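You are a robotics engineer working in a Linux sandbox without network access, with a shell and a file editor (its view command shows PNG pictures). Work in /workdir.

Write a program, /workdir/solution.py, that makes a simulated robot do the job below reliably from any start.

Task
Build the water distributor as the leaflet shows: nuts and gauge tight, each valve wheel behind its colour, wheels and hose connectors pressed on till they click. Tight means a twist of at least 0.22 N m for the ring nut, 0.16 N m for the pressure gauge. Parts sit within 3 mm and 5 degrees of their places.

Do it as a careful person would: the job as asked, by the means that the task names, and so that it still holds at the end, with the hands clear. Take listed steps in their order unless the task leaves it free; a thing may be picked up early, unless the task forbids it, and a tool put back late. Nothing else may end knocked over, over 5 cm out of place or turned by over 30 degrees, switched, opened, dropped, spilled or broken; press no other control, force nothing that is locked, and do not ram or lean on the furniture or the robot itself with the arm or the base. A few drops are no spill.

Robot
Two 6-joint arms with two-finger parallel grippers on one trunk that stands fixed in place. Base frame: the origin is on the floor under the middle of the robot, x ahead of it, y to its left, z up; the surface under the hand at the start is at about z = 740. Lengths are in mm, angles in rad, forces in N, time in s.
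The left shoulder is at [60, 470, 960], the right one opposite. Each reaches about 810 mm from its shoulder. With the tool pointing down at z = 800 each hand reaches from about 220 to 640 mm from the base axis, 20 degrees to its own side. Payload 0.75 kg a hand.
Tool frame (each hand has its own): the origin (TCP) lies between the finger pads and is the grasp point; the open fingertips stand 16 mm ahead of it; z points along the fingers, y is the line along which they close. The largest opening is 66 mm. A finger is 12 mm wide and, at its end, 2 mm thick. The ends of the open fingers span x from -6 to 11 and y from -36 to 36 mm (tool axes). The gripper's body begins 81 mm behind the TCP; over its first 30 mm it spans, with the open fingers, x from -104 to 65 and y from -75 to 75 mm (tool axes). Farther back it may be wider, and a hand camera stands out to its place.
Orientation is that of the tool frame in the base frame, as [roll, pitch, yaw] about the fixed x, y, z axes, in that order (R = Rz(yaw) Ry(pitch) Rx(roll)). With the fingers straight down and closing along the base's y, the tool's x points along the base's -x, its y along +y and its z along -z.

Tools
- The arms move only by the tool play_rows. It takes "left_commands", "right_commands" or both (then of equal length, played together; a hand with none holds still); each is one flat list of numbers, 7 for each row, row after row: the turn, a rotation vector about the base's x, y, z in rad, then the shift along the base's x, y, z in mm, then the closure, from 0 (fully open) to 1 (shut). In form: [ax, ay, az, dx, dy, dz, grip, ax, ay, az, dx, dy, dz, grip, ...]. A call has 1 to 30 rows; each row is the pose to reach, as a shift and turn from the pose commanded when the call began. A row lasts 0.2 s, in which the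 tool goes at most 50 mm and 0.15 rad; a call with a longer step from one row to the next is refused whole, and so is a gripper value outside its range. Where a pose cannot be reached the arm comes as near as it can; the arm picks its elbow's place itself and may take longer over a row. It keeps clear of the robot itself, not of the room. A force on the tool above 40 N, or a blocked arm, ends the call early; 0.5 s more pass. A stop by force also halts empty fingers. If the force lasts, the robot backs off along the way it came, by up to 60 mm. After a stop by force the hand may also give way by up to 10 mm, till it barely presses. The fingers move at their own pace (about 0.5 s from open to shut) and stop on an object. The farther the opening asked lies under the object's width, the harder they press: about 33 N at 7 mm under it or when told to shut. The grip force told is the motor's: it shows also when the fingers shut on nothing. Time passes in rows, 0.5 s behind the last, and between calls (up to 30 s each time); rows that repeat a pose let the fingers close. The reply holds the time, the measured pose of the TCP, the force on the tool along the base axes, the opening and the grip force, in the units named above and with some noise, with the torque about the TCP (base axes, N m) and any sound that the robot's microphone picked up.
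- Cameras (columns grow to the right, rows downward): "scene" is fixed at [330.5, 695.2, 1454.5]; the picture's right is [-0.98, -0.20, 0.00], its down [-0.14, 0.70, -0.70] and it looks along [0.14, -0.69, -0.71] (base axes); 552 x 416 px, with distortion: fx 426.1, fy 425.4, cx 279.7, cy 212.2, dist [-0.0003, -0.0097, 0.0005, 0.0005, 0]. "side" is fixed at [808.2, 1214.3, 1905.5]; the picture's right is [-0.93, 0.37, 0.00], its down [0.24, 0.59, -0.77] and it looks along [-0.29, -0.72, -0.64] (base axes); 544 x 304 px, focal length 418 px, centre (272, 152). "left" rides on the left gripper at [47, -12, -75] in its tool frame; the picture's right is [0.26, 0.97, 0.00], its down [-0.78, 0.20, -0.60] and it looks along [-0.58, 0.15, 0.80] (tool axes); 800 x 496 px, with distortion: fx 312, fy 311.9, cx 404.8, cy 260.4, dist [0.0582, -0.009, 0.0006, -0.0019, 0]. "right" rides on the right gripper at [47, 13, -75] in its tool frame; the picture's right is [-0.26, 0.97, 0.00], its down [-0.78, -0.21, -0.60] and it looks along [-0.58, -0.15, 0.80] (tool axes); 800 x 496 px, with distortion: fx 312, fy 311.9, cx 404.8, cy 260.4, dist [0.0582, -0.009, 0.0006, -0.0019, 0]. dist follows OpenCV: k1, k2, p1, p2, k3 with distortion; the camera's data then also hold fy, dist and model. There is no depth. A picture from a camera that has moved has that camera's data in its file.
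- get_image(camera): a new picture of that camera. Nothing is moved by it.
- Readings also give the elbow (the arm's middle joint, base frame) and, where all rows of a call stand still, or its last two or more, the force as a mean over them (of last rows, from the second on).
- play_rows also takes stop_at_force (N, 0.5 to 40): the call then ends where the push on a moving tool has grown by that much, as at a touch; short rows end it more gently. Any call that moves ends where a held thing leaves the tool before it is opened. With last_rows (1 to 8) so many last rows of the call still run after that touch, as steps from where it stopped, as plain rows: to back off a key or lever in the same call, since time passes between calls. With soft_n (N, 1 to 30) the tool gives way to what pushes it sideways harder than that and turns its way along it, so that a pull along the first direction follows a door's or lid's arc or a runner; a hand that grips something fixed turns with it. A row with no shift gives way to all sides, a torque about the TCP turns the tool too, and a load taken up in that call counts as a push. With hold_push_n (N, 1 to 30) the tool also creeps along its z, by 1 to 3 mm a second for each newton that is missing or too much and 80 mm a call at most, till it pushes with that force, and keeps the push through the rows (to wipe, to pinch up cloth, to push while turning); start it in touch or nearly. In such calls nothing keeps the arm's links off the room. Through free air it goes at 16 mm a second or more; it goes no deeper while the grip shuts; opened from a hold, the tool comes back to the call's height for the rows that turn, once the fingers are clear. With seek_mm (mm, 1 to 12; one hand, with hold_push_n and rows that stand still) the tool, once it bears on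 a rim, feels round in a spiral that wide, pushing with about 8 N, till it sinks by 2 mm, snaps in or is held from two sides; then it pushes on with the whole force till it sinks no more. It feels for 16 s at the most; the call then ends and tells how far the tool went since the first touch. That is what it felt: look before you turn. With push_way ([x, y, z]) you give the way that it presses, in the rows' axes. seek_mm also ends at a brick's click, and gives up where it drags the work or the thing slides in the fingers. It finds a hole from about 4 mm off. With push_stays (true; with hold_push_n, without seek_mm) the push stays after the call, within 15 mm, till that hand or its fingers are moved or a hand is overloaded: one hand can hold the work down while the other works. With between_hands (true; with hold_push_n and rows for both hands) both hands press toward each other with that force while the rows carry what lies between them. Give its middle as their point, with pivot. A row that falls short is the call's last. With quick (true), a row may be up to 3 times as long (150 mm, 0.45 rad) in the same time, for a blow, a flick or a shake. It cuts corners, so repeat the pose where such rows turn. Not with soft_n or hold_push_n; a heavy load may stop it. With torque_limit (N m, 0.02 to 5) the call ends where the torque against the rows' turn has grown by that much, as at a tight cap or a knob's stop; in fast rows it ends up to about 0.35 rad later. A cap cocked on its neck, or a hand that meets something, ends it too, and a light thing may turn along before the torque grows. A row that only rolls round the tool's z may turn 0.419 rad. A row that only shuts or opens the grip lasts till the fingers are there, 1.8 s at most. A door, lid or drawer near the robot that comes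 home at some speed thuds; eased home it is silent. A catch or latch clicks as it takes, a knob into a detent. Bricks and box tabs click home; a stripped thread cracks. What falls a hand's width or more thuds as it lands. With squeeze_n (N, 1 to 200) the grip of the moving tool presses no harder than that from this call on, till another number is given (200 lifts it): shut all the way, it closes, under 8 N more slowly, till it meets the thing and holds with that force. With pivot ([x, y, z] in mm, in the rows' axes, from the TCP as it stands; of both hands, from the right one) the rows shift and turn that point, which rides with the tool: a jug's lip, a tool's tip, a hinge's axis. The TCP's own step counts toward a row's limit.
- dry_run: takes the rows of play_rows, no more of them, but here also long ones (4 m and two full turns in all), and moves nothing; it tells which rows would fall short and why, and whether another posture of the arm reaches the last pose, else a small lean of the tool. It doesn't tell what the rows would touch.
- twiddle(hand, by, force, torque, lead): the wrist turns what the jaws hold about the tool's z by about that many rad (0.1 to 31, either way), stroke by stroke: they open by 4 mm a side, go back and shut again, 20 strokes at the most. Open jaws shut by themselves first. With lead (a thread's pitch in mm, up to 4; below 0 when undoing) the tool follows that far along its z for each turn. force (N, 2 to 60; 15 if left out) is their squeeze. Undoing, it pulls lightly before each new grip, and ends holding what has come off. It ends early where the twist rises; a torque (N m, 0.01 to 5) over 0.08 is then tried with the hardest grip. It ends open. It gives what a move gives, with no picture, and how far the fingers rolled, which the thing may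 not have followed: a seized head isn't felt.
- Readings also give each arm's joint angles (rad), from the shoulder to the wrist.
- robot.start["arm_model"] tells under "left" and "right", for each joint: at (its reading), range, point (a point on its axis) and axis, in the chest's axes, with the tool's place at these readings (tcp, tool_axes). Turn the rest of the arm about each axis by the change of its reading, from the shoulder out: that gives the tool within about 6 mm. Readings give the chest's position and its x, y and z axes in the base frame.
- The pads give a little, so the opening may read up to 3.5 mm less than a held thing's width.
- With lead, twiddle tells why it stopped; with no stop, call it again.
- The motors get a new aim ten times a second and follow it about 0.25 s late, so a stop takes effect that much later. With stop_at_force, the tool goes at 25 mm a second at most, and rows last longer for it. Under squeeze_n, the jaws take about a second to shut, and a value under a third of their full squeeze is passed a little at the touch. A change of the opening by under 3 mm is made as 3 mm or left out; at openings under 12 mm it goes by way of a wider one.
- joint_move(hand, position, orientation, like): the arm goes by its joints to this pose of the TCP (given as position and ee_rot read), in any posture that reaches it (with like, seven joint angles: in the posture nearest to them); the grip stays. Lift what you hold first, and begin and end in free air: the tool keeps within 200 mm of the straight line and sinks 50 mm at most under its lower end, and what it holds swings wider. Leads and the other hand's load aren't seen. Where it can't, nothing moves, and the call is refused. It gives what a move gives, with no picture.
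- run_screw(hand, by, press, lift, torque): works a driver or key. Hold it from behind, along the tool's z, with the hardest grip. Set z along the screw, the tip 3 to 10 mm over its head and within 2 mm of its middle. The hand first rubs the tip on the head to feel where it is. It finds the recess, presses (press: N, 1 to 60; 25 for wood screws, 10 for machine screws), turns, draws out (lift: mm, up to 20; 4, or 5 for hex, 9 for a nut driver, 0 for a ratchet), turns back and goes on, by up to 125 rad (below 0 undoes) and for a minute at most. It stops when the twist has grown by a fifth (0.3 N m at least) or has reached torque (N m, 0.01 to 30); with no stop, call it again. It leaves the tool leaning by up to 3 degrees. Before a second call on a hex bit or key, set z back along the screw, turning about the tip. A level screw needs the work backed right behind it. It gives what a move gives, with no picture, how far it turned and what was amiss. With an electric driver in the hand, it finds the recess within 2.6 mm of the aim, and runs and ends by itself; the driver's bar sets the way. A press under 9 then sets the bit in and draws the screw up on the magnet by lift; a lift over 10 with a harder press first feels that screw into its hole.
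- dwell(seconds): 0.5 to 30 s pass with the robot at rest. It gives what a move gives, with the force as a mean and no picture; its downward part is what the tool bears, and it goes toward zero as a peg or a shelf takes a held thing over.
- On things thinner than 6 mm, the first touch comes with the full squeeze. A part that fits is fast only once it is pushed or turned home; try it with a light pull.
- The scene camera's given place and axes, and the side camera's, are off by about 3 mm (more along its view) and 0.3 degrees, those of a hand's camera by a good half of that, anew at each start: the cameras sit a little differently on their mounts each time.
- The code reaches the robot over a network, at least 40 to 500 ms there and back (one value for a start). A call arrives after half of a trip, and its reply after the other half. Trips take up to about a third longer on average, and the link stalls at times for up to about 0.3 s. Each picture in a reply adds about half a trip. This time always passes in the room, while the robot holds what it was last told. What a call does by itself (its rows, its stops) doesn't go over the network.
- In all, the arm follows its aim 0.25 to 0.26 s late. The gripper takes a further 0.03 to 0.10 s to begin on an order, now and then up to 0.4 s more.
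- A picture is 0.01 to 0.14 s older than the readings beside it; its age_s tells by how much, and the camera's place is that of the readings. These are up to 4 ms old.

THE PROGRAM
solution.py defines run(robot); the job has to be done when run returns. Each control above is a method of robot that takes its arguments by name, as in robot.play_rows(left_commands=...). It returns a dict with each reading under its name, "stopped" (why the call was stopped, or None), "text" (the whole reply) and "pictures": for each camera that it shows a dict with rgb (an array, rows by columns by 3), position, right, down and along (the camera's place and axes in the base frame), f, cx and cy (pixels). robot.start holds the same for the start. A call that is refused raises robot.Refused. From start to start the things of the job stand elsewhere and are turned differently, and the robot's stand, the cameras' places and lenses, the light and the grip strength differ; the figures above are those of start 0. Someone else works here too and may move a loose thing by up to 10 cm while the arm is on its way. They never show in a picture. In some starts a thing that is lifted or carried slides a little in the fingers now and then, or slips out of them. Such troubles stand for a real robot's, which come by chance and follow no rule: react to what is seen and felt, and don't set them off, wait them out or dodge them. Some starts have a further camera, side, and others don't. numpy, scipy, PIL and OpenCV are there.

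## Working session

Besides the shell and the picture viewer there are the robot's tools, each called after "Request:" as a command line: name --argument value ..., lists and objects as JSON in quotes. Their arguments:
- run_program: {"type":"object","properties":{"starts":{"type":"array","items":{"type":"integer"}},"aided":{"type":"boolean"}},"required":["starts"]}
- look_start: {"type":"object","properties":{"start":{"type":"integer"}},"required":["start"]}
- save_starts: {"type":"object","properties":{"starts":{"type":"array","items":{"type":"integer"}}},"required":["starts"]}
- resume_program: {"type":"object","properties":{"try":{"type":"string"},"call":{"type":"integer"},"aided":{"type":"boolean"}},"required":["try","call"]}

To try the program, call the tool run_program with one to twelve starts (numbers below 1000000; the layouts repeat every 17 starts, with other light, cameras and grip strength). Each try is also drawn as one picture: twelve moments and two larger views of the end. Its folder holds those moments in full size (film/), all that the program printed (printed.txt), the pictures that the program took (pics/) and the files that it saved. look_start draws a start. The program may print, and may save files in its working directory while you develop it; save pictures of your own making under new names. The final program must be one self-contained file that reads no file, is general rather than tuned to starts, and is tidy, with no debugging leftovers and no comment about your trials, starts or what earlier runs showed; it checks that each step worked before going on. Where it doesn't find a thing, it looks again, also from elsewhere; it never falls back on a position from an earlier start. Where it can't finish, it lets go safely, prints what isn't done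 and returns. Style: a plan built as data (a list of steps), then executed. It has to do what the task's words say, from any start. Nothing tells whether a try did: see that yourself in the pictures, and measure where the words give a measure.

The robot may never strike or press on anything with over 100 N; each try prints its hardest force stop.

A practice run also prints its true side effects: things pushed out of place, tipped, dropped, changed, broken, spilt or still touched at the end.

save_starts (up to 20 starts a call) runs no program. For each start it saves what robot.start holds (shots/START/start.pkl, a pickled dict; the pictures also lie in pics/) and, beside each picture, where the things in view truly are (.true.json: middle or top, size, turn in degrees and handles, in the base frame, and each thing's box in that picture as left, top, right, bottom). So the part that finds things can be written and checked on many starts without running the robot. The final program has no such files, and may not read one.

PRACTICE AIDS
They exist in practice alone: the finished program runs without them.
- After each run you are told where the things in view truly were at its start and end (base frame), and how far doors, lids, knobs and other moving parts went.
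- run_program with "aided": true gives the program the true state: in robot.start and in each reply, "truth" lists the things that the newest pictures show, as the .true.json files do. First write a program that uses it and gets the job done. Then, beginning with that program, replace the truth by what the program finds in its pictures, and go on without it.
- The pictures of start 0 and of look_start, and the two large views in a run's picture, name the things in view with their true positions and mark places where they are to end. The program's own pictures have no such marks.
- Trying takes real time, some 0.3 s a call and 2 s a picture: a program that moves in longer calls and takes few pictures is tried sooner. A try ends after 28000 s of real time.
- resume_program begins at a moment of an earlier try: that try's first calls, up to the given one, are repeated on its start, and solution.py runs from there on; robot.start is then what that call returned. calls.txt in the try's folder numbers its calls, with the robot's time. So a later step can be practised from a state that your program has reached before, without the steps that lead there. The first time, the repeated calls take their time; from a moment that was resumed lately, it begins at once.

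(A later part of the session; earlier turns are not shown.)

```bash
cd /workdir && wc -l src/*.py dev/*.py && ls runs | tail -20
```

```text
    67 src/00_head.py
   188 src/10_arm.py
   199 src/15_shapes.py
   221 src/20_view.py
   103 src/30_fit.py
   200 src/35_find.py
    92 src/40_room.py
   123 src/45_route.py
   175 src/50_bench.py
   223 src/60_hands.py
    93 src/65_drag.py
   241 src/70_build.py
    31 src/80_plan.py
    44 dev/base.py
    18 dev/calall.py
    11 dev/callno.py
    23 dev/colours.py
    18 dev/colplot.py
    13 dev/conf.py
    23 dev/cover.py
    60 dev/design.py
    34 dev/dims.py
     2 dev/ed.py
    38 dev/edge0.py
    44 dev/fake.py
    23 dev/feas.py
    47 dev/fitfinger.py
    35 dev/fitkin.py
    10 dev/g1.py
    28 dev/held.py
     9 dev/held2.py
    40 dev/held3.py
    12 dev/held4.py
    31 dev/kin.py
    13 dev/land.py
    18 dev/land2.py
    16 dev/land3.py
    30 dev/layouts.py
   101 dev/lib.py
    25 dev/load.py
    12 dev/meas.py
    23 dev/mksetup.py
    23 dev/mo.py
    14 dev/mo2.py
    23 dev/mo3.py
    30 dev/mo4.py
    17 dev/mo5.py
    18 dev/moves.py
    15 dev/plot.py
    13 dev/pts.py
    36 dev/refine.py
    28 dev/refine2.py
    83 dev/sfm.py
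    15 dev/show.py
    20 dev/side.py
    60 dev/sim.py
    25 dev/stat1.py
     4 dev/stub_full.py
     1 dev/sv.py
     9 dev/t1.py
    16 dev/t2.py
    22 dev/t3.py
   110 dev/tracing.py
    11 dev/when.py
  3350 total
041_start0
041_start1
041_start11
041_start13
041_start4
041_start8
042_start0
042_start1
042_start4
042_start8
043_start15
043_start8
044_start1
044_start15
044_start4
044_start6
045_start12
045_start15
045_start16
045_start6
```

```bash
cd /workdir && cat src/00_head.py src/10_arm.py
```

```text
"""Builds the water distributor with two soft six-joint arms and their hand cameras."""
import functools
import itertools
from dataclasses import dataclass, field

import cv2
import numpy as np
from scipy import ndimage, sparse
from scipy.spatial import ConvexHull
from scipy.spatial.transform import Rotation

X, Y, Z = np.eye(3)
DOWN = np.diag([-1.0, 1.0, -1.0])
TABLE = 740.0
rad = np.radians


class Trouble(Exception):
    """A step did not work out."""


def unit(v):
    v = np.asarray(v, float)
    return v / np.maximum(np.linalg.norm(v, axis=-1, keepdims=True), 1e-12)


def norm(v):
    return float(np.linalg.norm(v))


def dot(a, b):
    return (a * b).sum(-1)


def turn(w):
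    """Rotation matrix of a rotation vector."""
    return cv2.Rodrigues(np.asarray(w, float))[0]


def turn_of(R):
    """Rotation vector of a rotation matrix."""
    return Rotation.from_matrix(R).as_rotvec()


def align(a, b):
    """The least rotation that takes direction a to direction b."""
    a, b = unit(a), unit(b)
    axis = np.cross(a, b)
    if norm(axis) < 1e-9:
        return np.eye(3) if a @ b > 0 else turn(np.pi * unit(np.cross(a, Y if abs(a[1]) < 0.9 else X)))
    return turn(unit(axis) * np.arctan2(norm(axis), a @ b))


def angle(a, b):
    """Angle between two directions, in degrees."""
    return float(np.degrees(np.arccos(np.clip(unit(a) @ unit(b), -1, 1))))


def tool(heading, lean=0.0, cant=0.0):
    """Tool axes with the fingers down, leaning by `lean` degrees toward `heading` and by `cant` to its side. Takes arrays too."""
    heading, lean, cant = (rad(a)[..., None] for a in np.broadcast_arrays(heading, lean, cant))
    ahead = np.cos(heading) * X + np.sin(heading) * Y
    y = np.cos(cant) * np.cross(Z, ahead) + np.sin(cant) * Z
    z = np.sin(lean) * ahead + np.cos(lean) * np.cross(y, ahead)
    return np.stack([np.cross(y, z), y, z], -1)


# ---------------------------------------------------------------- the arms

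JOINTS = [0, 1, 3, 4, 5, 6]
OPENING = 66.0
STIFFNESS = np.array([95.0, 215.0, 270.0, 52.0, 70.0, 25.0])
DROOP = rad([0, -0.26, -0.07, 0, 0.15, 0])
SLACK = rad([0.29, 0.09, 0.38, 0.08, 0.07, 0.3])
SLACK_PER_SAG = np.array([0, 0.57, 0.21, 0.1, 0.24, 0])


class Arm:
    """One arm: kinematics, calibration, and moves that allow for the slack that friction gives each joint."""

    def __init__(self, robot, side, state):
        model = robot.start["arm_model"][side]
        points = np.array(model["point"])[JOINTS]
        at = np.array(model["at"])[JOINTS]
        self.robot, self.side, self.state = robot, side, state
        self.shoulder = points[1] + np.round(robot.start["chest position"])
        self.upper = norm(points[2] - points[1])
        self.fore = norm(points[4] - points[2])
        self.hand = norm(np.array(model["tcp"]) - points[4])
        elbow = points[2] - points[1]
        heading = at[0] * model["axis"][0][2]
        self.crook = np.arctan2(elbow @ [np.cos(heading), np.sin(heading), 0], elbow[2]) - at[1]
        self.signs = np.where([1, 0, 0, 1, 0, 1], np.sign(model["axis"][0][2]), 1.0)
        self.limits = np.array(model["range"])[JOINTS]
        self.offsets = np.zeros(6)
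        self.mount = np.zeros(6)
        self.stand = np.zeros(3), np.eye(3)
        self.tint = np.array([190.0, 180.0, 160.0])
        self.trim = np.zeros(6)
        self.aim = self.motors() + self.give(self.motors())[0]
        self.closure = 0.0
        self.hold = None
        self.parked = False
        self.clicked = False
        self.mishaps = []

    def chain(self, q):
        """Tool place and axes, and each joint's point and axis, as the robot reckons them from the angles q."""
        q = q * self.signs
        out = np.array([np.cos(q[0]), np.sin(q[0]), 0.0])
        across = np.array([-out[1], out[0], 0.0])
        elbow = self.shoulder + self.upper * (np.sin(q[1] + self.crook) * out + np.cos(q[1] + self.crook) * Z)
        fore = np.sin(q[1] + q[2]) * out + np.cos(q[1] + q[2]) * Z
        wrist = elbow + self.fore * fore
        hinge = turn(fore * q[3]) @ across
        z = turn(hinge * q[4]) @ fore
        y = turn(z * q[5]) @ hinge
        R = np.stack([np.cross(y, z), y, z], 1)
        points = np.array([self.shoulder, self.shoulder, elbow, wrist, wrist, wrist])
        axes = np.array([Z, across, across, fore, hinge, z]) * self.signs[:, None]
        return wrist + self.hand * z, R, points, axes

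    def place(self, q):
        """Where the tool truly is at the motor angles q."""
        (p, R), (shift, tilt) = self.chain(q + self.offsets)[:2], self.stand
        return tilt @ p + shift, tilt @ R

    def wrist(self, p, R):
        """Where the wrist is at true poses, seen from the shoulder."""
        return (p - self.hand * R[..., 2] - self.stand[0]) @ self.stand[1] - self.shoulder

    def angles(self, p, R):
        """Motor angles for true poses; beyond reach, those of the stretched arm."""
        y, z = R[..., 1] @ self.stand[1], R[..., 2] @ self.stand[1]
        dx, dy, dz = np.moveaxis(self.wrist(p, R), -1, 0)
        heading, r = np.arctan2(dy, dx), np.hypot(dx, dy)
        span = np.clip(np.hypot(r, dz), 50, self.upper + self.fore - 0.01)
        a = np.arctan2(r, dz) - np.arccos((self.upper ** 2 + span ** 2 - self.fore ** 2) / (2 * self.upper * span))
        b = np.arctan2(r - self.upper * np.sin(a), dz - self.upper * np.cos(a))
        across = np.stack([-np.sin(heading), np.cos(heading), 0 * r], -1)
        fore = np.stack([np.sin(b) * np.cos(heading), np.sin(b) * np.sin(heading), np.cos(b)], -1)
        up = np.cross(fore, across)
        twist = np.arctan2(dot(z, across), -dot(z, up))
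        hinge = np.cos(twist)[..., None] * across + np.sin(twist)[..., None] * up
        roll = np.arctan2(dot(np.cross(hinge, y), z), dot(hinge, y))
        bend = np.arccos(np.clip(dot(z, fore), -1, 1))
        return np.stack([heading, a - self.crook, b - a + self.crook, twist, bend, roll], -1) * self.signs - self.offsets

    def strain(self, p, R):
        """0 for easy poses, rising to 1 at the edge of the reach, of a joint's range, or of the wrist's dead centre."""
        q, wrist = self.angles(p, R), self.wrist(p, R)
        stretch = np.linalg.norm(wrist, axis=-1)
        room = np.minimum(q - self.limits[:, 0], self.limits[:, 1] - q)
        spare = self.upper + self.fore - stretch
        return np.max([(65 - spare) / 58, (300 - stretch) / 70, (0.4 - room[..., [0, 3, 4, 5]].min(-1)) / 0.27, (0.2 - room[..., 1]) / 0.19,
                       (0.6 - q[..., 4]) / 0.36, (np.abs(q[..., 3]) - 1.5) / 0.6, (155 - wrist[..., 0]) / 60, 0 * spare], 0)

    def read(self, name):
        return np.array(self.state[f"{self.side}_{name}"], float)

    def motors(self):
        """Motor angles: the joint readings, refined by the steadier reading of the tool's pose."""
        q = self.read("joint angles")[JOINTS]
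        p, R, points, axes = self.chain(q)
        told = Rotation.from_euler("xyz", self.read("ee_rot")).as_matrix()
        J = np.vstack([np.cross(axes, p - points).T / 0.1, axes.T / 0.001, np.eye(6) / 0.001])
        e = np.r_[(self.read("position") - p) / 0.1, turn_of(told @ R.T) / 0.001, np.zeros(6)]
        return q + np.linalg.lstsq(J, e, rcond=None)[0]

    def pose(self):
        return self.place(self.motors())

    @property
    def width(self):
        return float(self.read("width"))

    def call(self, name, **arguments):
        reply = getattr(self.robot, name)(**arguments)
        self.state.update(reply)
        self.clicked |= any(line.startswith("heard") and ("snap" in line or "click" in line) for line in reply["text"].splitlines())
        if "commanded pose is now the measured one" in reply["text"]:
            self.aim = self.motors()
        return reply

    def give(self, q, force=(0, 0, 0)):
        """How far the soft joints yield to the arm's weight and a push of the tool, and how far friction lets them lag."""
        p, R, points, axes = self.chain(q)
        sag = np.zeros(6)
        for place, weight, joints in ((points[2], 2.4, 2), (points[3], 5.6, 3), (p - 30 * R[:, 0], 2.0, 6)):
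            sag[:joints] += (weight * np.cross(axes, place - points)[:, 2] / 1000 / STIFFNESS)[:joints]
        push = np.cross(axes, p - points) @ force / 1000 / STIFFNESS
        return DROOP + sag + push + self.trim, SLACK + SLACK_PER_SAG * np.abs(sag)

    def play(self, poses, force=(0, 0, 0), rest=1, **options):
        """Run through true poses. Each joint's aim allows for its sag, its friction and the wanted push."""
        q, lead, last, aims = self.motors(), np.zeros(6), self.aim, []
        for p, R in poses:
            goal = self.angles(p, R)
            bend, slack = self.give(goal, force)
            moving = np.abs(goal - q) > rad([0.06, 0.08, 0.12, 0.05, 0.05, 0.3])
            lead = np.where(moving, np.sign(goal - q) * slack, lead)
            q = np.where(moving, goal, q)
            aim = q + bend + lead
            (p0, R0), (p1, R1) = self.chain(last)[:2], self.chain(aim)[:2]
            n = int(max(norm(p1 - p0) / 44, norm(turn_of(R1 @ R0.T)) / 0.135)) + 1
            n += n > 1 and int(np.abs(aim - last).max() / 0.2)
            aims += [last + (aim - last) * (k + 1) / n for k in range(n)]
            last = aim
        while aims:
            batch, aims = aims[:28], aims[28:]
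            p0, R0 = self.chain(self.aim)[:2]
            rows = []
            for self.aim in batch + batch[-1:] * rest:
                p1, R1 = self.chain(self.aim)[:2]
                rows += [*turn_of(R1 @ R0.T), *(p1 - p0), self.closure]
            reply = self.call("play_rows", **{f"{self.side}_commands": [float(v) for v in rows]}, **options)
            if reply["stopped"]:
                break
        return reply

    def learn(self, miss):
        """Allow from now on for a miss that the tool made hereabouts."""
        p, R = self.pose()
        self.trim = self.trim + self.angles(p - np.clip(miss, -4, 4), R) - self.angles(p, R)

    def arc(self, *stops):
        """Poses along the way that turns all joints evenly from here through these motor angles, easing in and out."""
        q, way = self.motors(), []
        for goal in stops:
            n = int(norm((goal - q) * [14, 14, 9, 9, 9, 9])) * 3 + 3
            way += [self.place(q + (goal - q) * (i + 1) / n) for i in range(n)]
            q = goal
        kept = [self.pose()]
        for i, (p, R) in enumerate(way):
            pace = min(1.0, 0.25 * min(len(kept), 1 + (len(way) - 1 - i) / 4))
            if max(norm(p - kept[-1][0]) / 30, norm(turn_of(R @ kept[-1][1].T)) / 0.095) > pace or i == len(way) - 1:
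                kept.append((p, R))
        return kept[1:]

    def settle(self, p, R, within=1.8):
        """Aim again, till the fingertips rest over their place."""
        for _ in range(4):
            p1, R1 = self.pose()
            miss = p1 + 10 * R1[:, 2] - p - 10 * R[:, 2]
            if norm(miss * [1, 1, 0.7]) < within:
                break
            self.learn(0.4 * miss)
            self.play([(p, R)])

    def fingers(self, width, **options):
        """Open or shut the fingers without moving the arm."""
        self.closure = float(np.clip(1 - width / OPENING, 0, 1))
        return self.call("play_rows", **{f"{self.side}_commands": [0, 0, 0, 0, 0, 0, self.closure] * 3}, **options)
```

```bash
cd /workdir && cat src/60_hands.py
```

```text
# ---------------------------------------------------------------- taking, carrying and setting down


class Hold:
    """A part between the pads, which centre and square it: its place and axes in the tool's frame."""

    def __init__(self, arm, part, height):
        self.arm, self.part, self.height = arm, part, height
        self.note(*arm.pose())
        pinch = self.pinch * [1, 0, 1]
        self.R = align(self.R[:, 2], self.R[:, 2] * [1, 0, 1]) @ self.R
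        self.p += pinch - self.pinch

    def note(self, p, R):
        self.p, self.R = R.T @ (self.part.p - p), R.T @ self.part.R

    def where(self):
        p, R = self.arm.pose()
        self.part.p, self.part.R = p + R @ self.p, R @ self.R
        return self.part.p

    @property
    def pinch(self):
        return self.p + self.height * self.R[:, 2]

    @property
    def slant(self):
        return float(np.degrees(np.arctan2(-self.R[0, 2], -self.R[2, 2])))

    @property
    def lost(self):
        return self.arm.width < GRIPS[self.part.kind][1] / 3

    def check(self):
        """Where the part's foot is, if it is still held."""
        if self.lost:
            raise Trouble(f"the {self.part.kind} slipped out")
        return self.where()

    def points(self):
        solid, around = self.part.solids[0], rad(np.arange(0, 360, 45))[:, None]
        return np.stack(np.broadcast_arrays(solid.r * np.cos(around), solid.r * np.sin(around), solid.z), -1).reshape(-1, 3) @ self.R.T + self.p

    def upright(self, origin, heading):
        """The tool's pose that holds the part upright with its foot at a point."""
        R = tool(heading, self.slant)
        R = align(R @ self.R[:, 2], Z) @ R
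        return origin - R @ self.p, R


def in_fingers(part, height, view, others):
    """A held part as a view shows it, for it may have swung and slid between the pads; None if it does not show."""
    across = view.tool[:, 1]
    swings, slides, sides = np.arange(-24, 25, 1.5), np.arange(-10, 7.1, 0.5), np.arange(-7, 7.1, 0.5)
    ways = np.array([part.axis, np.cross(across, part.axis)])
    shifts = slides[:, None, None] * ways[0] + sides[:, None] * ways[1]

    def swung(swing):
        R = turn(rad(swing) * across) @ part.R
        return Thing(part.kind, part.p + height * (part.axis - R[:, 2]), R)

    match = np.array([edge_match(view, *some_edges(view, swung(swing), others), shifts) for swing in swings])
    (swing, *shift), best = summit(match, (swings, slides, sides), (3, 1.5, 1.0))
    seen = swung(swing)
    seen.p = seen.p + shift @ ways
    return seen if best > 0.2 else None


class Hands(Bench):
    """Moves parts about."""

    def hover(self, way, alone=True):
        """Bring the open hand over the place of a grip, and look."""
        arm = self.arms[way["arm"]]
        p, R = grip_pose(way)
        if arm.width < OPENING - 3:
            arm.fingers(OPENING)
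        self.travel(arm, p + (HOVER - max(way["lean"], 0) / 4) * Z, R, alone)
        return arm, self.look(arm)

    def lower(self, arm, p, R):
        """Go straight down to a pose, slowing. Tells whether the hand got there."""
        height = arm.pose()[0][2] - p[2]
        arm.play([(p + share * height * Z, R) for share in (1, 0.9, 0.7, 0.45, 0.25, 0.12, 0.05, 0.02, 0)])
        if norm(arm.pose()[0] - p) < (7 if arm.read("ft_force")[2] > 7 else 13):
            arm.settle(p, R)
        return norm(arm.pose()[0] - p) < 4.5

    def descend(self, arm, p, R):
        if not self.lower(arm, p, R):
            raise Trouble("the hand met something on its way down")

    def rise(self, arm, height=HOVER - 5):
        p, R = arm.pose()
        arm.play([(p + share * height * Z, R) for share in (0.05, 0.15, 0.35, 0.6, 0.85, 1)])

    def pinch(self, arm, width):
        """Shut the fingers. Tells whether they hold something of this width; if not, they open again."""
        arm.fingers(0)
        if abs(arm.width - width) < 3:
            return True
        arm.fingers(max(arm.width, width) + GAP)
        return False

    def let_go(self, arm):
        """Take the load off the fingers, then open them."""
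        arm.play([arm.pose()])
        arm.fingers(arm.width + GAP)
        arm.hold = None

    def pick(self, part, way):
        """Take a part, after a close look. Returns the arm, or None if the part turns out to rest the other way up."""
        others, height, lying = self.things(part), grip_height(part.kind, way["slant"]), abs(part.axis[2]) < 0.9
        for _ in range(3):
            arm, view = self.hover(way)
            p, R, match = locate(part, view, others, 10, np.arange(-15, 16, 1.5) if lying else np.zeros(1))
            if match and not lying and 180 in TILTS[part.kind]:
                flipped = resting(part.kind, np.r_[part.middle[:2], part.lowest], 180 * (part.axis[2] > 0))
                flipped.p, _, rival = locate(flipped, view, others, 10, np.zeros(1))
                if rival and rival > max(match + 0.04 + 0.05 * part.axis[2], 0.2):
                    part.p, part.R = flipped.p, flipped.R
                    return None
            if not match or match < 0.16:
                raise Trouble(f"the {part.kind} is not where it was")
            way["heading"] += np.degrees(turn_of(R @ part.R.T)[2])
            part.p, part.R = p, R
            arm.fingers(way["opening"])
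            self.descend(arm, *grip_pose(way, part.at(height * Z)))
            arm.hold = Hold(arm, part, height) if self.pinch(arm, GRIPS[part.kind][1]) else None
            self.rise(arm)
            if arm.hold:
                return arm
        raise Trouble(f"the fingers do not get hold of the {part.kind}")

    def measure(self, arm):
        """See how the part sits in the fingers now. Returns the view, or None if that cannot be made out."""
        hold, view = arm.hold, self.look(arm)
        hold.check()
        seen = in_fingers(hold.part, hold.height, view, self.things(hold.part))
        if seen:
            hold.part.p, hold.part.R = seen.p, seen.R
            hold.note(view.p, view.tool)
        return seen and view

    def sight_seat(self, view):
        if not view:
            raise Trouble("the part is not seen in the fingers")
        self.follow_base(view)

    def carry(self, arm, places):
        """Take the held part to the best of these places. On the table it is set down; over a seat it stays in the hand."""
        hold = arm.hold
        for _ in range(3):
            slant = hold.slant
            cost = onward(places, self.arms.index(arm), slant)
            if not np.isfinite(cost.min(initial=np.inf)):
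                raise Trouble(f"the {hold.part.kind} sits askew in the fingers")
            place = places[cost.argmin()]
            R = tool(place["heading"], slant if place["rest"] < 0 else place["lean"])
            self.travel(arm, place["point"] + (HOVER - 5) * Z - R @ hold.pinch, R)
            view = self.measure(arm)
            if abs(hold.slant - slant) < 5:
                break
        if place["rest"] >= 0:
            self.set_down(arm, place["point"], R)
        else:
            self.sight_seat(view)
        return place

    def set_down(self, arm, point, R):
        hold, part = arm.hold, arm.hold.part
        lowest = (np.r_[hold.points(), TIP + Z] @ R[2]).min()
        if not self.lower(arm, np.r_[(point - R @ hold.pinch)[:2], TABLE + 0.3 - lowest], R) and arm.read("ft_force")[2] < 5:
            raise Trouble("the hand does not get down to the table")
        hold.where()
        self.let_go(arm)
        tilt = min(TILTS[part.kind], key=lambda tilt: abs(tilt - angle(part.axis, Z)))
        rest = resting(part.kind, np.r_[(part.middle if tilt else part.p)[:2], TABLE], tilt, np.degrees(np.arctan2(part.axis[1], part.axis[0])))
        part.p, part.R = rest.p, rest.R
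        self.rise(arm)

    def choose(self, parts, places):
        """The cheapest part to take to these places: its cost, the part, and the grip."""
        best = np.inf, None, None
        for part in parts:
            ways = grasps(self.arms, part, Relief(self.things(part)))
            cost = worth(ways, places) if len(ways) else [np.inf]
            if min(cost) < best[0]:
                best = min(cost), part, ways[np.argmin(cost)]
        return best

    def route(self, parts, ends):
        """The part to take, the grip, and the places to take it to: the ends, and stops on the table where no one grip serves."""
        kind, relief = parts[0].kind, Relief(self.things())
        places, stops = ends, np.zeros(0, STANCE)
        cost, part, way = self.choose(parts, places)
        for hops, tilt in enumerate(TILTS[kind][:2], 1):
            if cost > ends["cost"].min() + 1 + hops * (HOP + 3):
                stops = np.r_[stops, rests(self.arms, kind, self.spots(relief), tilt, relief, stops["rest"].max(initial=0) + 1)]
                places = relays(ends, stops)
                cost, part, way = self.choose(parts, places)
        if cost > NO_WAY:
            raise Trouble(f"no grip takes the {kind} to its place")
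        return part, way, places

    def fetch(self, parts, ends):
        """Bring one of these parts to one of these ends. Returns the arm and its stance."""
        if not parts or not len(ends):
            raise Trouble("its place is out of reach" if parts else "the part is not seen")
        for _ in range(7):
            part, way, places = self.route(parts, ends)
            arm, parts = self.pick(part, way), [part]
            if arm:
                place = self.carry(arm, places)
                if not place["relay"]:
                    return arm, place
        raise Trouble(f"the {part.kind} does not get to its place")

    def rest_places(self, kind, relief):
        """The ways to set a part down on a free place, standing rather than otherwise."""
        places = np.concatenate([rests(self.arms, kind, self.spots(relief), tilt, relief) for tilt in TILTS[kind][:3]])
        places["total"] += 3 * (places["slant"] != places["lean"])
        return places
```

```bash
cd /workdir && cat src/70_build.py src/80_plan.py
```

```text
# ---------------------------------------------------------------- putting parts on

TURNS = 3.0
FRICTION = 0.12


@dataclass(frozen=True, eq=False)
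class Step:
    """A part and its seat. It meets the seat `lip` mm over home and, if it is within `play` mm, sinks on by more than `sinks` mm."""
    kind: str
    name: str
    seat: np.ndarray
    lip: float
    play: float
    sinks: float
    clicks: bool = False
    pitch: float = 0.0
    twist: float = 0.0


class Builder(Mover):
    """Puts parts on the distributor."""

    def ways_at(self, step, height=None, width=None):
        """The ways to have a hand at a seat: strokes for a part that is screwed on."""
        seat, (grip, across) = self.base.at(step.seat), GRIPS[step.kind]
        relief = Relief(self.things(self.seated.get(step)), seat)
        if step.pitch:
            return strokes(self.arms, seat + grip * Z, across, relief)
        return usable(stances(self.arms, seat + (height or grip) * Z, across if width is None else width, relief))

    def dab(self, arm, point, heading):
        """Lift the held part a little and lower its foot toward a point. Returns how far from it the foot ends."""
        arm.play([arm.hold.upright(point + z * Z, heading) for z in (13, 13, 10, 6, 2, 0)])
        return arm.hold.check() - point

    def sink(self, arm, heading, level, goal):
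        """If the held part has got under a level, lower it with a light push while it follows. Returns where its foot is."""
        foot = arm.hold.where()
        while goal < foot[2] < level - 0.9:
            level = foot[2]
            arm.play([arm.hold.upright(foot - z * Z, heading) for z in (2, 4.5)], force=(-9 if level < goal + 1 else -3) * Z)
            foot = arm.hold.where()
        return foot

    def engage(self, arm, step, heading):
        """Dab the part at its seat till it goes on, each time where the seat is then likeliest to be. Returns its home there."""
        grid = np.stack(np.meshgrid(*[np.arange(-5, 5.01, 0.25)] * 2, [0.0]), -1)[:, :, 0]
        belief = np.exp(-0.5 * dot(grid, grid) / 1.2 ** 2)
        for _ in range(3):
            seat = self.base.at(step.seat)
            lip = level = seat[2] + step.lip
            rims = [lip]
            for gain in (0.5, 0.35):
                arm.learn(gain * self.dab(arm, np.r_[seat[:2], lip + 6], heading))
            for _ in range(10):
                aim = seat + grid.reshape(-1, 3)[ndimage.gaussian_filter(belief, 4).argmax()]
                miss = self.dab(arm, np.r_[aim[:2], level - 5.5], heading)
                goal = np.percentile(rims, 60) - step.sinks
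                foot = self.sink(arm, heading, level, goal)
                if foot[2] < goal:
                    return np.r_[foot[:2], seat[2]]
                rims += [foot[2]] * int(-1.6 < foot[2] - lip < 3.5)
                level = foot[2] if foot[2] < lip - 3.5 else np.percentile(rims, 60)
                arm.learn(miss * [0.2, 0.2, 0])
                belief *= 1 - 0.9 / (1 + np.exp((np.linalg.norm((grid + seat - foot)[..., :2], axis=-1) - step.play) / 0.2))
            arm.play([arm.hold.upright(np.r_[seat[:2], z], heading) for z in np.linspace(level + 4, lip + 25, 6)], rest=2)
            self.sight_seat(self.measure(arm))
        raise Trouble(f"the {step.kind} does not go on")

    def push(self, arm, p, R):
        """Press down toward a pose, harder and harder, till something clicks or gives no more. Returns the way that is left."""
        for force in (4, 9, 13, 17, 20, 23, 26, 29, 32):
            if arm.clicked or arm.pose()[0][2] < p[2] - 4 or arm.read("ft_force")[2] > 32:
                break
            if arm.play([(p + max(arm.pose()[0][2] - p[2] - 3, -1) * Z, R)], force=-force * Z)["stopped"]:
                break
        return arm.pose()[0][2] - p[2]

    def press_top(self, step, part):
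        """Press a part home with the tips of the shut fingers. Returns the arm and how far the part stays over home."""
        top = part.solids[0].z.max()
        ways = self.ways_at(step, top + 7, 0)
        way = ways[ways["cost"].argmin()]
        arm, view = self.hover(way)
        self.follow_base(view)
        R = tool(way["heading"], way["lean"])
        p = self.base.at(step.seat) + top * Z - R @ [np.clip(2.5 + way["lean"], -3, 8), 0, 16]
        arm.fingers(0)
        self.descend(arm, p + (step.lip + 3) * Z, R)
        arm.clicked = False
        arm.play([(p + z * Z, R) for z in np.linspace(step.lip + 3, 0, 6)])
        proud = self.push(arm, p, R)
        arm.play([arm.pose()])
        return arm, proud

    def inspect(self, arm, step, part):
        """Lift the hand off a part, and see that the picture shows the part on its seat rather than what it would cover."""
        self.rise(arm)
        arm.fingers(OPENING)
        view = self.look(arm)
        part.p, part.R = self.base.at(step.seat), np.eye(3)
        self.follow_base(view)
        shifts = np.moveaxis(np.mgrid[-1.5:1.6:0.5, -1.5:1.6:0.5, -1:5], 0, -1)
        points, tangents = some_edges(view, *self.whole(), count=9999)
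        covered = cast([part], view.C, unit(points - view.C))[0] < np.linalg.norm(points - view.C, axis=1) - 2
        if edge_match(view, *some_edges(view, part, self.things(part)), shifts).max() < edge_match(view, points[covered], tangents[covered], shifts).max():
            raise Trouble(f"the {step.kind} is not on its seat")

    def press(self, step, arm, way, home):
        """Press a part home: first in the grip that brought it, then from above."""
        part, fast = self.seated[step], False
        if arm:
            proud = self.push(arm, *arm.hold.upright(home, way["heading"]))
            self.let_go(arm)
            fast = arm.clicked
            if not step.clicks and proud < 0.7 and self.pinch(arm, GRIPS[step.kind][1]):
                self.let_go(arm)
                fast = True
            self.inspect(arm, step, part)
        for _ in range(3):
            if fast:
                return
            arm, proud = self.press_top(step, part)
            fast = arm.clicked or abs(proud) < 2
            self.inspect(arm, step, part)
            if proud < -4 and not fast:
                break
        if not fast:
            raise Trouble(f"the {step.kind} does not go home")

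    def orbit(self, step, pose, degrees):
        """A pose that is turned clockwise round a seat."""
        axis, spin = self.base.at(step.seat), turn(-rad(degrees) * Z)
        return axis + spin @ (pose[0] - axis), spin @ pose[1]

    def stroke(self, arm, step, sweep):
        """Turn the gripped part along its thread. Tells whether it went freely."""
        p, R = arm.pose()
        poses = [self.orbit(step, (p - step.pitch * a / 360 * Z, R), a) for a in np.r_[2, np.arange(6.5, sweep - 2, 6.5), sweep]]
        stopped = arm.play(poses, force=-2 * Z, torque_limit=0.3)["stopped"]
        if stopped and "torque" not in stopped:
            raise Trouble(f"the turning was stopped ({stopped})")
        return not stopped

    def tighten(self, arm, step, sweep):
        """Turn the gripped part a few degrees at a time. Tells whether the twist has got well over what is asked."""
        pose, degrees, twists = arm.pose(), 0, [0.0]
        while degrees < sweep + 6 * (twists[-1] > 0.1):
            degrees += 2 if twists[-1] > 0.1 else 4
            arm.play([self.orbit(step, pose, degrees)], force=-2 * Z, rest=2)
            twists.append(arm.read("ft_torque")[2] - FRICTION)
            if min(twists[-2] + 0.05, twists[-1]) > step.twist + 0.12 or min(twists[-6:]) > step.twist + 0.03:
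                return True
        return False

    def screw(self, step, arm, way, home):
        """Screw a part on stroke by stroke, the last ones slowly, till the twist has risen."""
        part, (grip, width) = self.seated[step], GRIPS[step.kind]
        ways = self.ways_at(step)
        best = ways[ways["cost"].argmin()]
        turned, free = part.notes.get("turned", 0.0), True

        def start(way):
            return grip_pose(way, self.base.at(step.seat) + (grip + step.pitch * max(TURNS - turned / 360, 0)) * Z)

        if arm:
            arm.play([arm.hold.upright(home + (TURNS * step.pitch - 1) * Z, way["heading"])], force=-2 * Z)
        while turned < 360 * (TURNS + 1.5):
            if not arm:
                way = best
                arm, view = self.hover(way)
                self.follow_base(view)
                arm.fingers(width + GAP)
                self.descend(arm, *start(way))
            if not arm.hold and not self.pinch(arm, width):
                raise Trouble(f"the fingers miss the {step.kind}")
            left, before = 360 * TURNS - 45 - turned, arm.pose()[1]
            if free and left > 15:
                free = self.stroke(arm, step, min(way["sweep"], left))
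            elif self.tighten(arm, step, way["sweep"] if free else 24):
                break
            else:
                free = True
            went = -np.degrees(turn_of(arm.pose()[1] @ before.T)[2])
            part.notes["turned"] = turned = turned + went
            self.let_go(arm)
            if way["cost"] > best["cost"] + 0.7:
                self.rise(arm)
                arm = None
            else:
                back = [self.orbit(step, start(way), a) for a in [went, *np.arange(went - 3, 4, -7), 3, 1, 0, 0]]
                arm.play([(p + min(3 * (len(back) - 1 - i), 8) * Z, R) for i, (p, R) in enumerate(back)])
                arm.settle(*start(way))
        else:
            raise Trouble(f"the {step.kind} does not get tight")
        self.let_go(arm)
        self.inspect(arm, step, part)

    def put_on(self, step):
        arm = way = home = None
        if step not in self.seated:
            if not any(part.kind == "connector" for part in self.seated.values()):
                self.make_room(step.kind)
            arm, way = self.fetch([part for part in self.loose if part.kind == step.kind], self.ways_at(step))
            arm.clicked = False
            home = self.engage(arm, step, way["heading"])
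            self.loose.remove(arm.hold.part)
            self.seated[step] = arm.hold.part
        (self.screw if step.pitch else self.press)(step, arm, way, home)
        self.seated[step].done = True

    def clear_hands(self):
        """Leave what is on its seat, set down what is not, and lift the fingers clear."""
        for arm in self.arms:
            if arm.hold and arm.hold.lost:
                arm.hold = None
            if not arm.parked and (not arm.hold or arm.hold.part not in self.loose):
                self.let_go(arm)
            if not arm.parked and arm.pose()[0][2] < TABLE + 110:
                self.rise(arm)
            if arm.hold:
                self.carry(arm, self.rest_places(arm.hold.part.kind, Relief(self.things(arm.hold.part))))

    def recover(self):
        """Free the hands and look at everything anew."""
        for arm in self.arms:
            arm.mishaps += [arm.pose()] * (not arm.parked)
        self.clear_hands()
        self.look_round(self.survey())

    def achieve(self, step, refusal, tries=6):
        """Do a step; after a mishap, look again and go on from what is seen."""
        for attempt in range(tries):
            try:
                if attempt:
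                    self.recover()
                return self.put_on(step)
            except (Trouble, refusal) as trouble:
                print(f"{step.name}: {trouble}")
        raise Trouble(f"{step.name} failed {tries} times")
# ---------------------------------------------------------------- the plan


def plan(tags):
    """The leaflet's steps, in its order."""
    return [
        *(Step("insert", f"insert {k + 1}", socket - 15 * Z, lip=15, play=0.9, sinks=2.8) for k, socket in enumerate(SOCKETS)),
        *(Step("nut", f"ring nut {k + 1}", socket - 10 * Z, lip=25.5, play=0.9, sinks=17, pitch=2.0, twist=0.22) for k, socket in enumerate(SOCKETS)),
        Step("gauge", "pressure gauge", STUD - 8 * Z, lip=8, play=1.0, sinks=2.3, pitch=1.5, twist=0.16),
        *(Step(f"{tag} wheel", f"{tag} wheel", socket + 16.5 * Z, lip=10.5, play=1.6, sinks=4.5, clicks=True) for tag, socket in zip(tags, SOCKETS)),
        *(Step("connector", f"hose connector {k + 1}", nipple - 21.5 * Z, lip=21.5, play=1.8, sinks=5, clicks=True) for k, nipple in enumerate(NIPPLES)),
    ]


def run(robot):
    builder, steps = Builder(robot), plan(COLOURS)
    try:
        builder.set_up()
        steps = plan(builder.base.notes["tags"])
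        for step in steps:
            builder.achieve(step, robot.Refused)
    except (Trouble, robot.Refused) as trouble:
        print(f"Stopped: {trouble}")
    try:
        builder.clear_hands()
        for arm in builder.arms:
            builder.park(arm)
    except (Trouble, robot.Refused) as trouble:
        print(f"The hands are not clear: {trouble}")
    left = [step.name for step in steps if not (step in builder.seated and builder.seated[step].done)]
    print(f"Not done: {', '.join(left)}." if left else "The distributor is built.")
```

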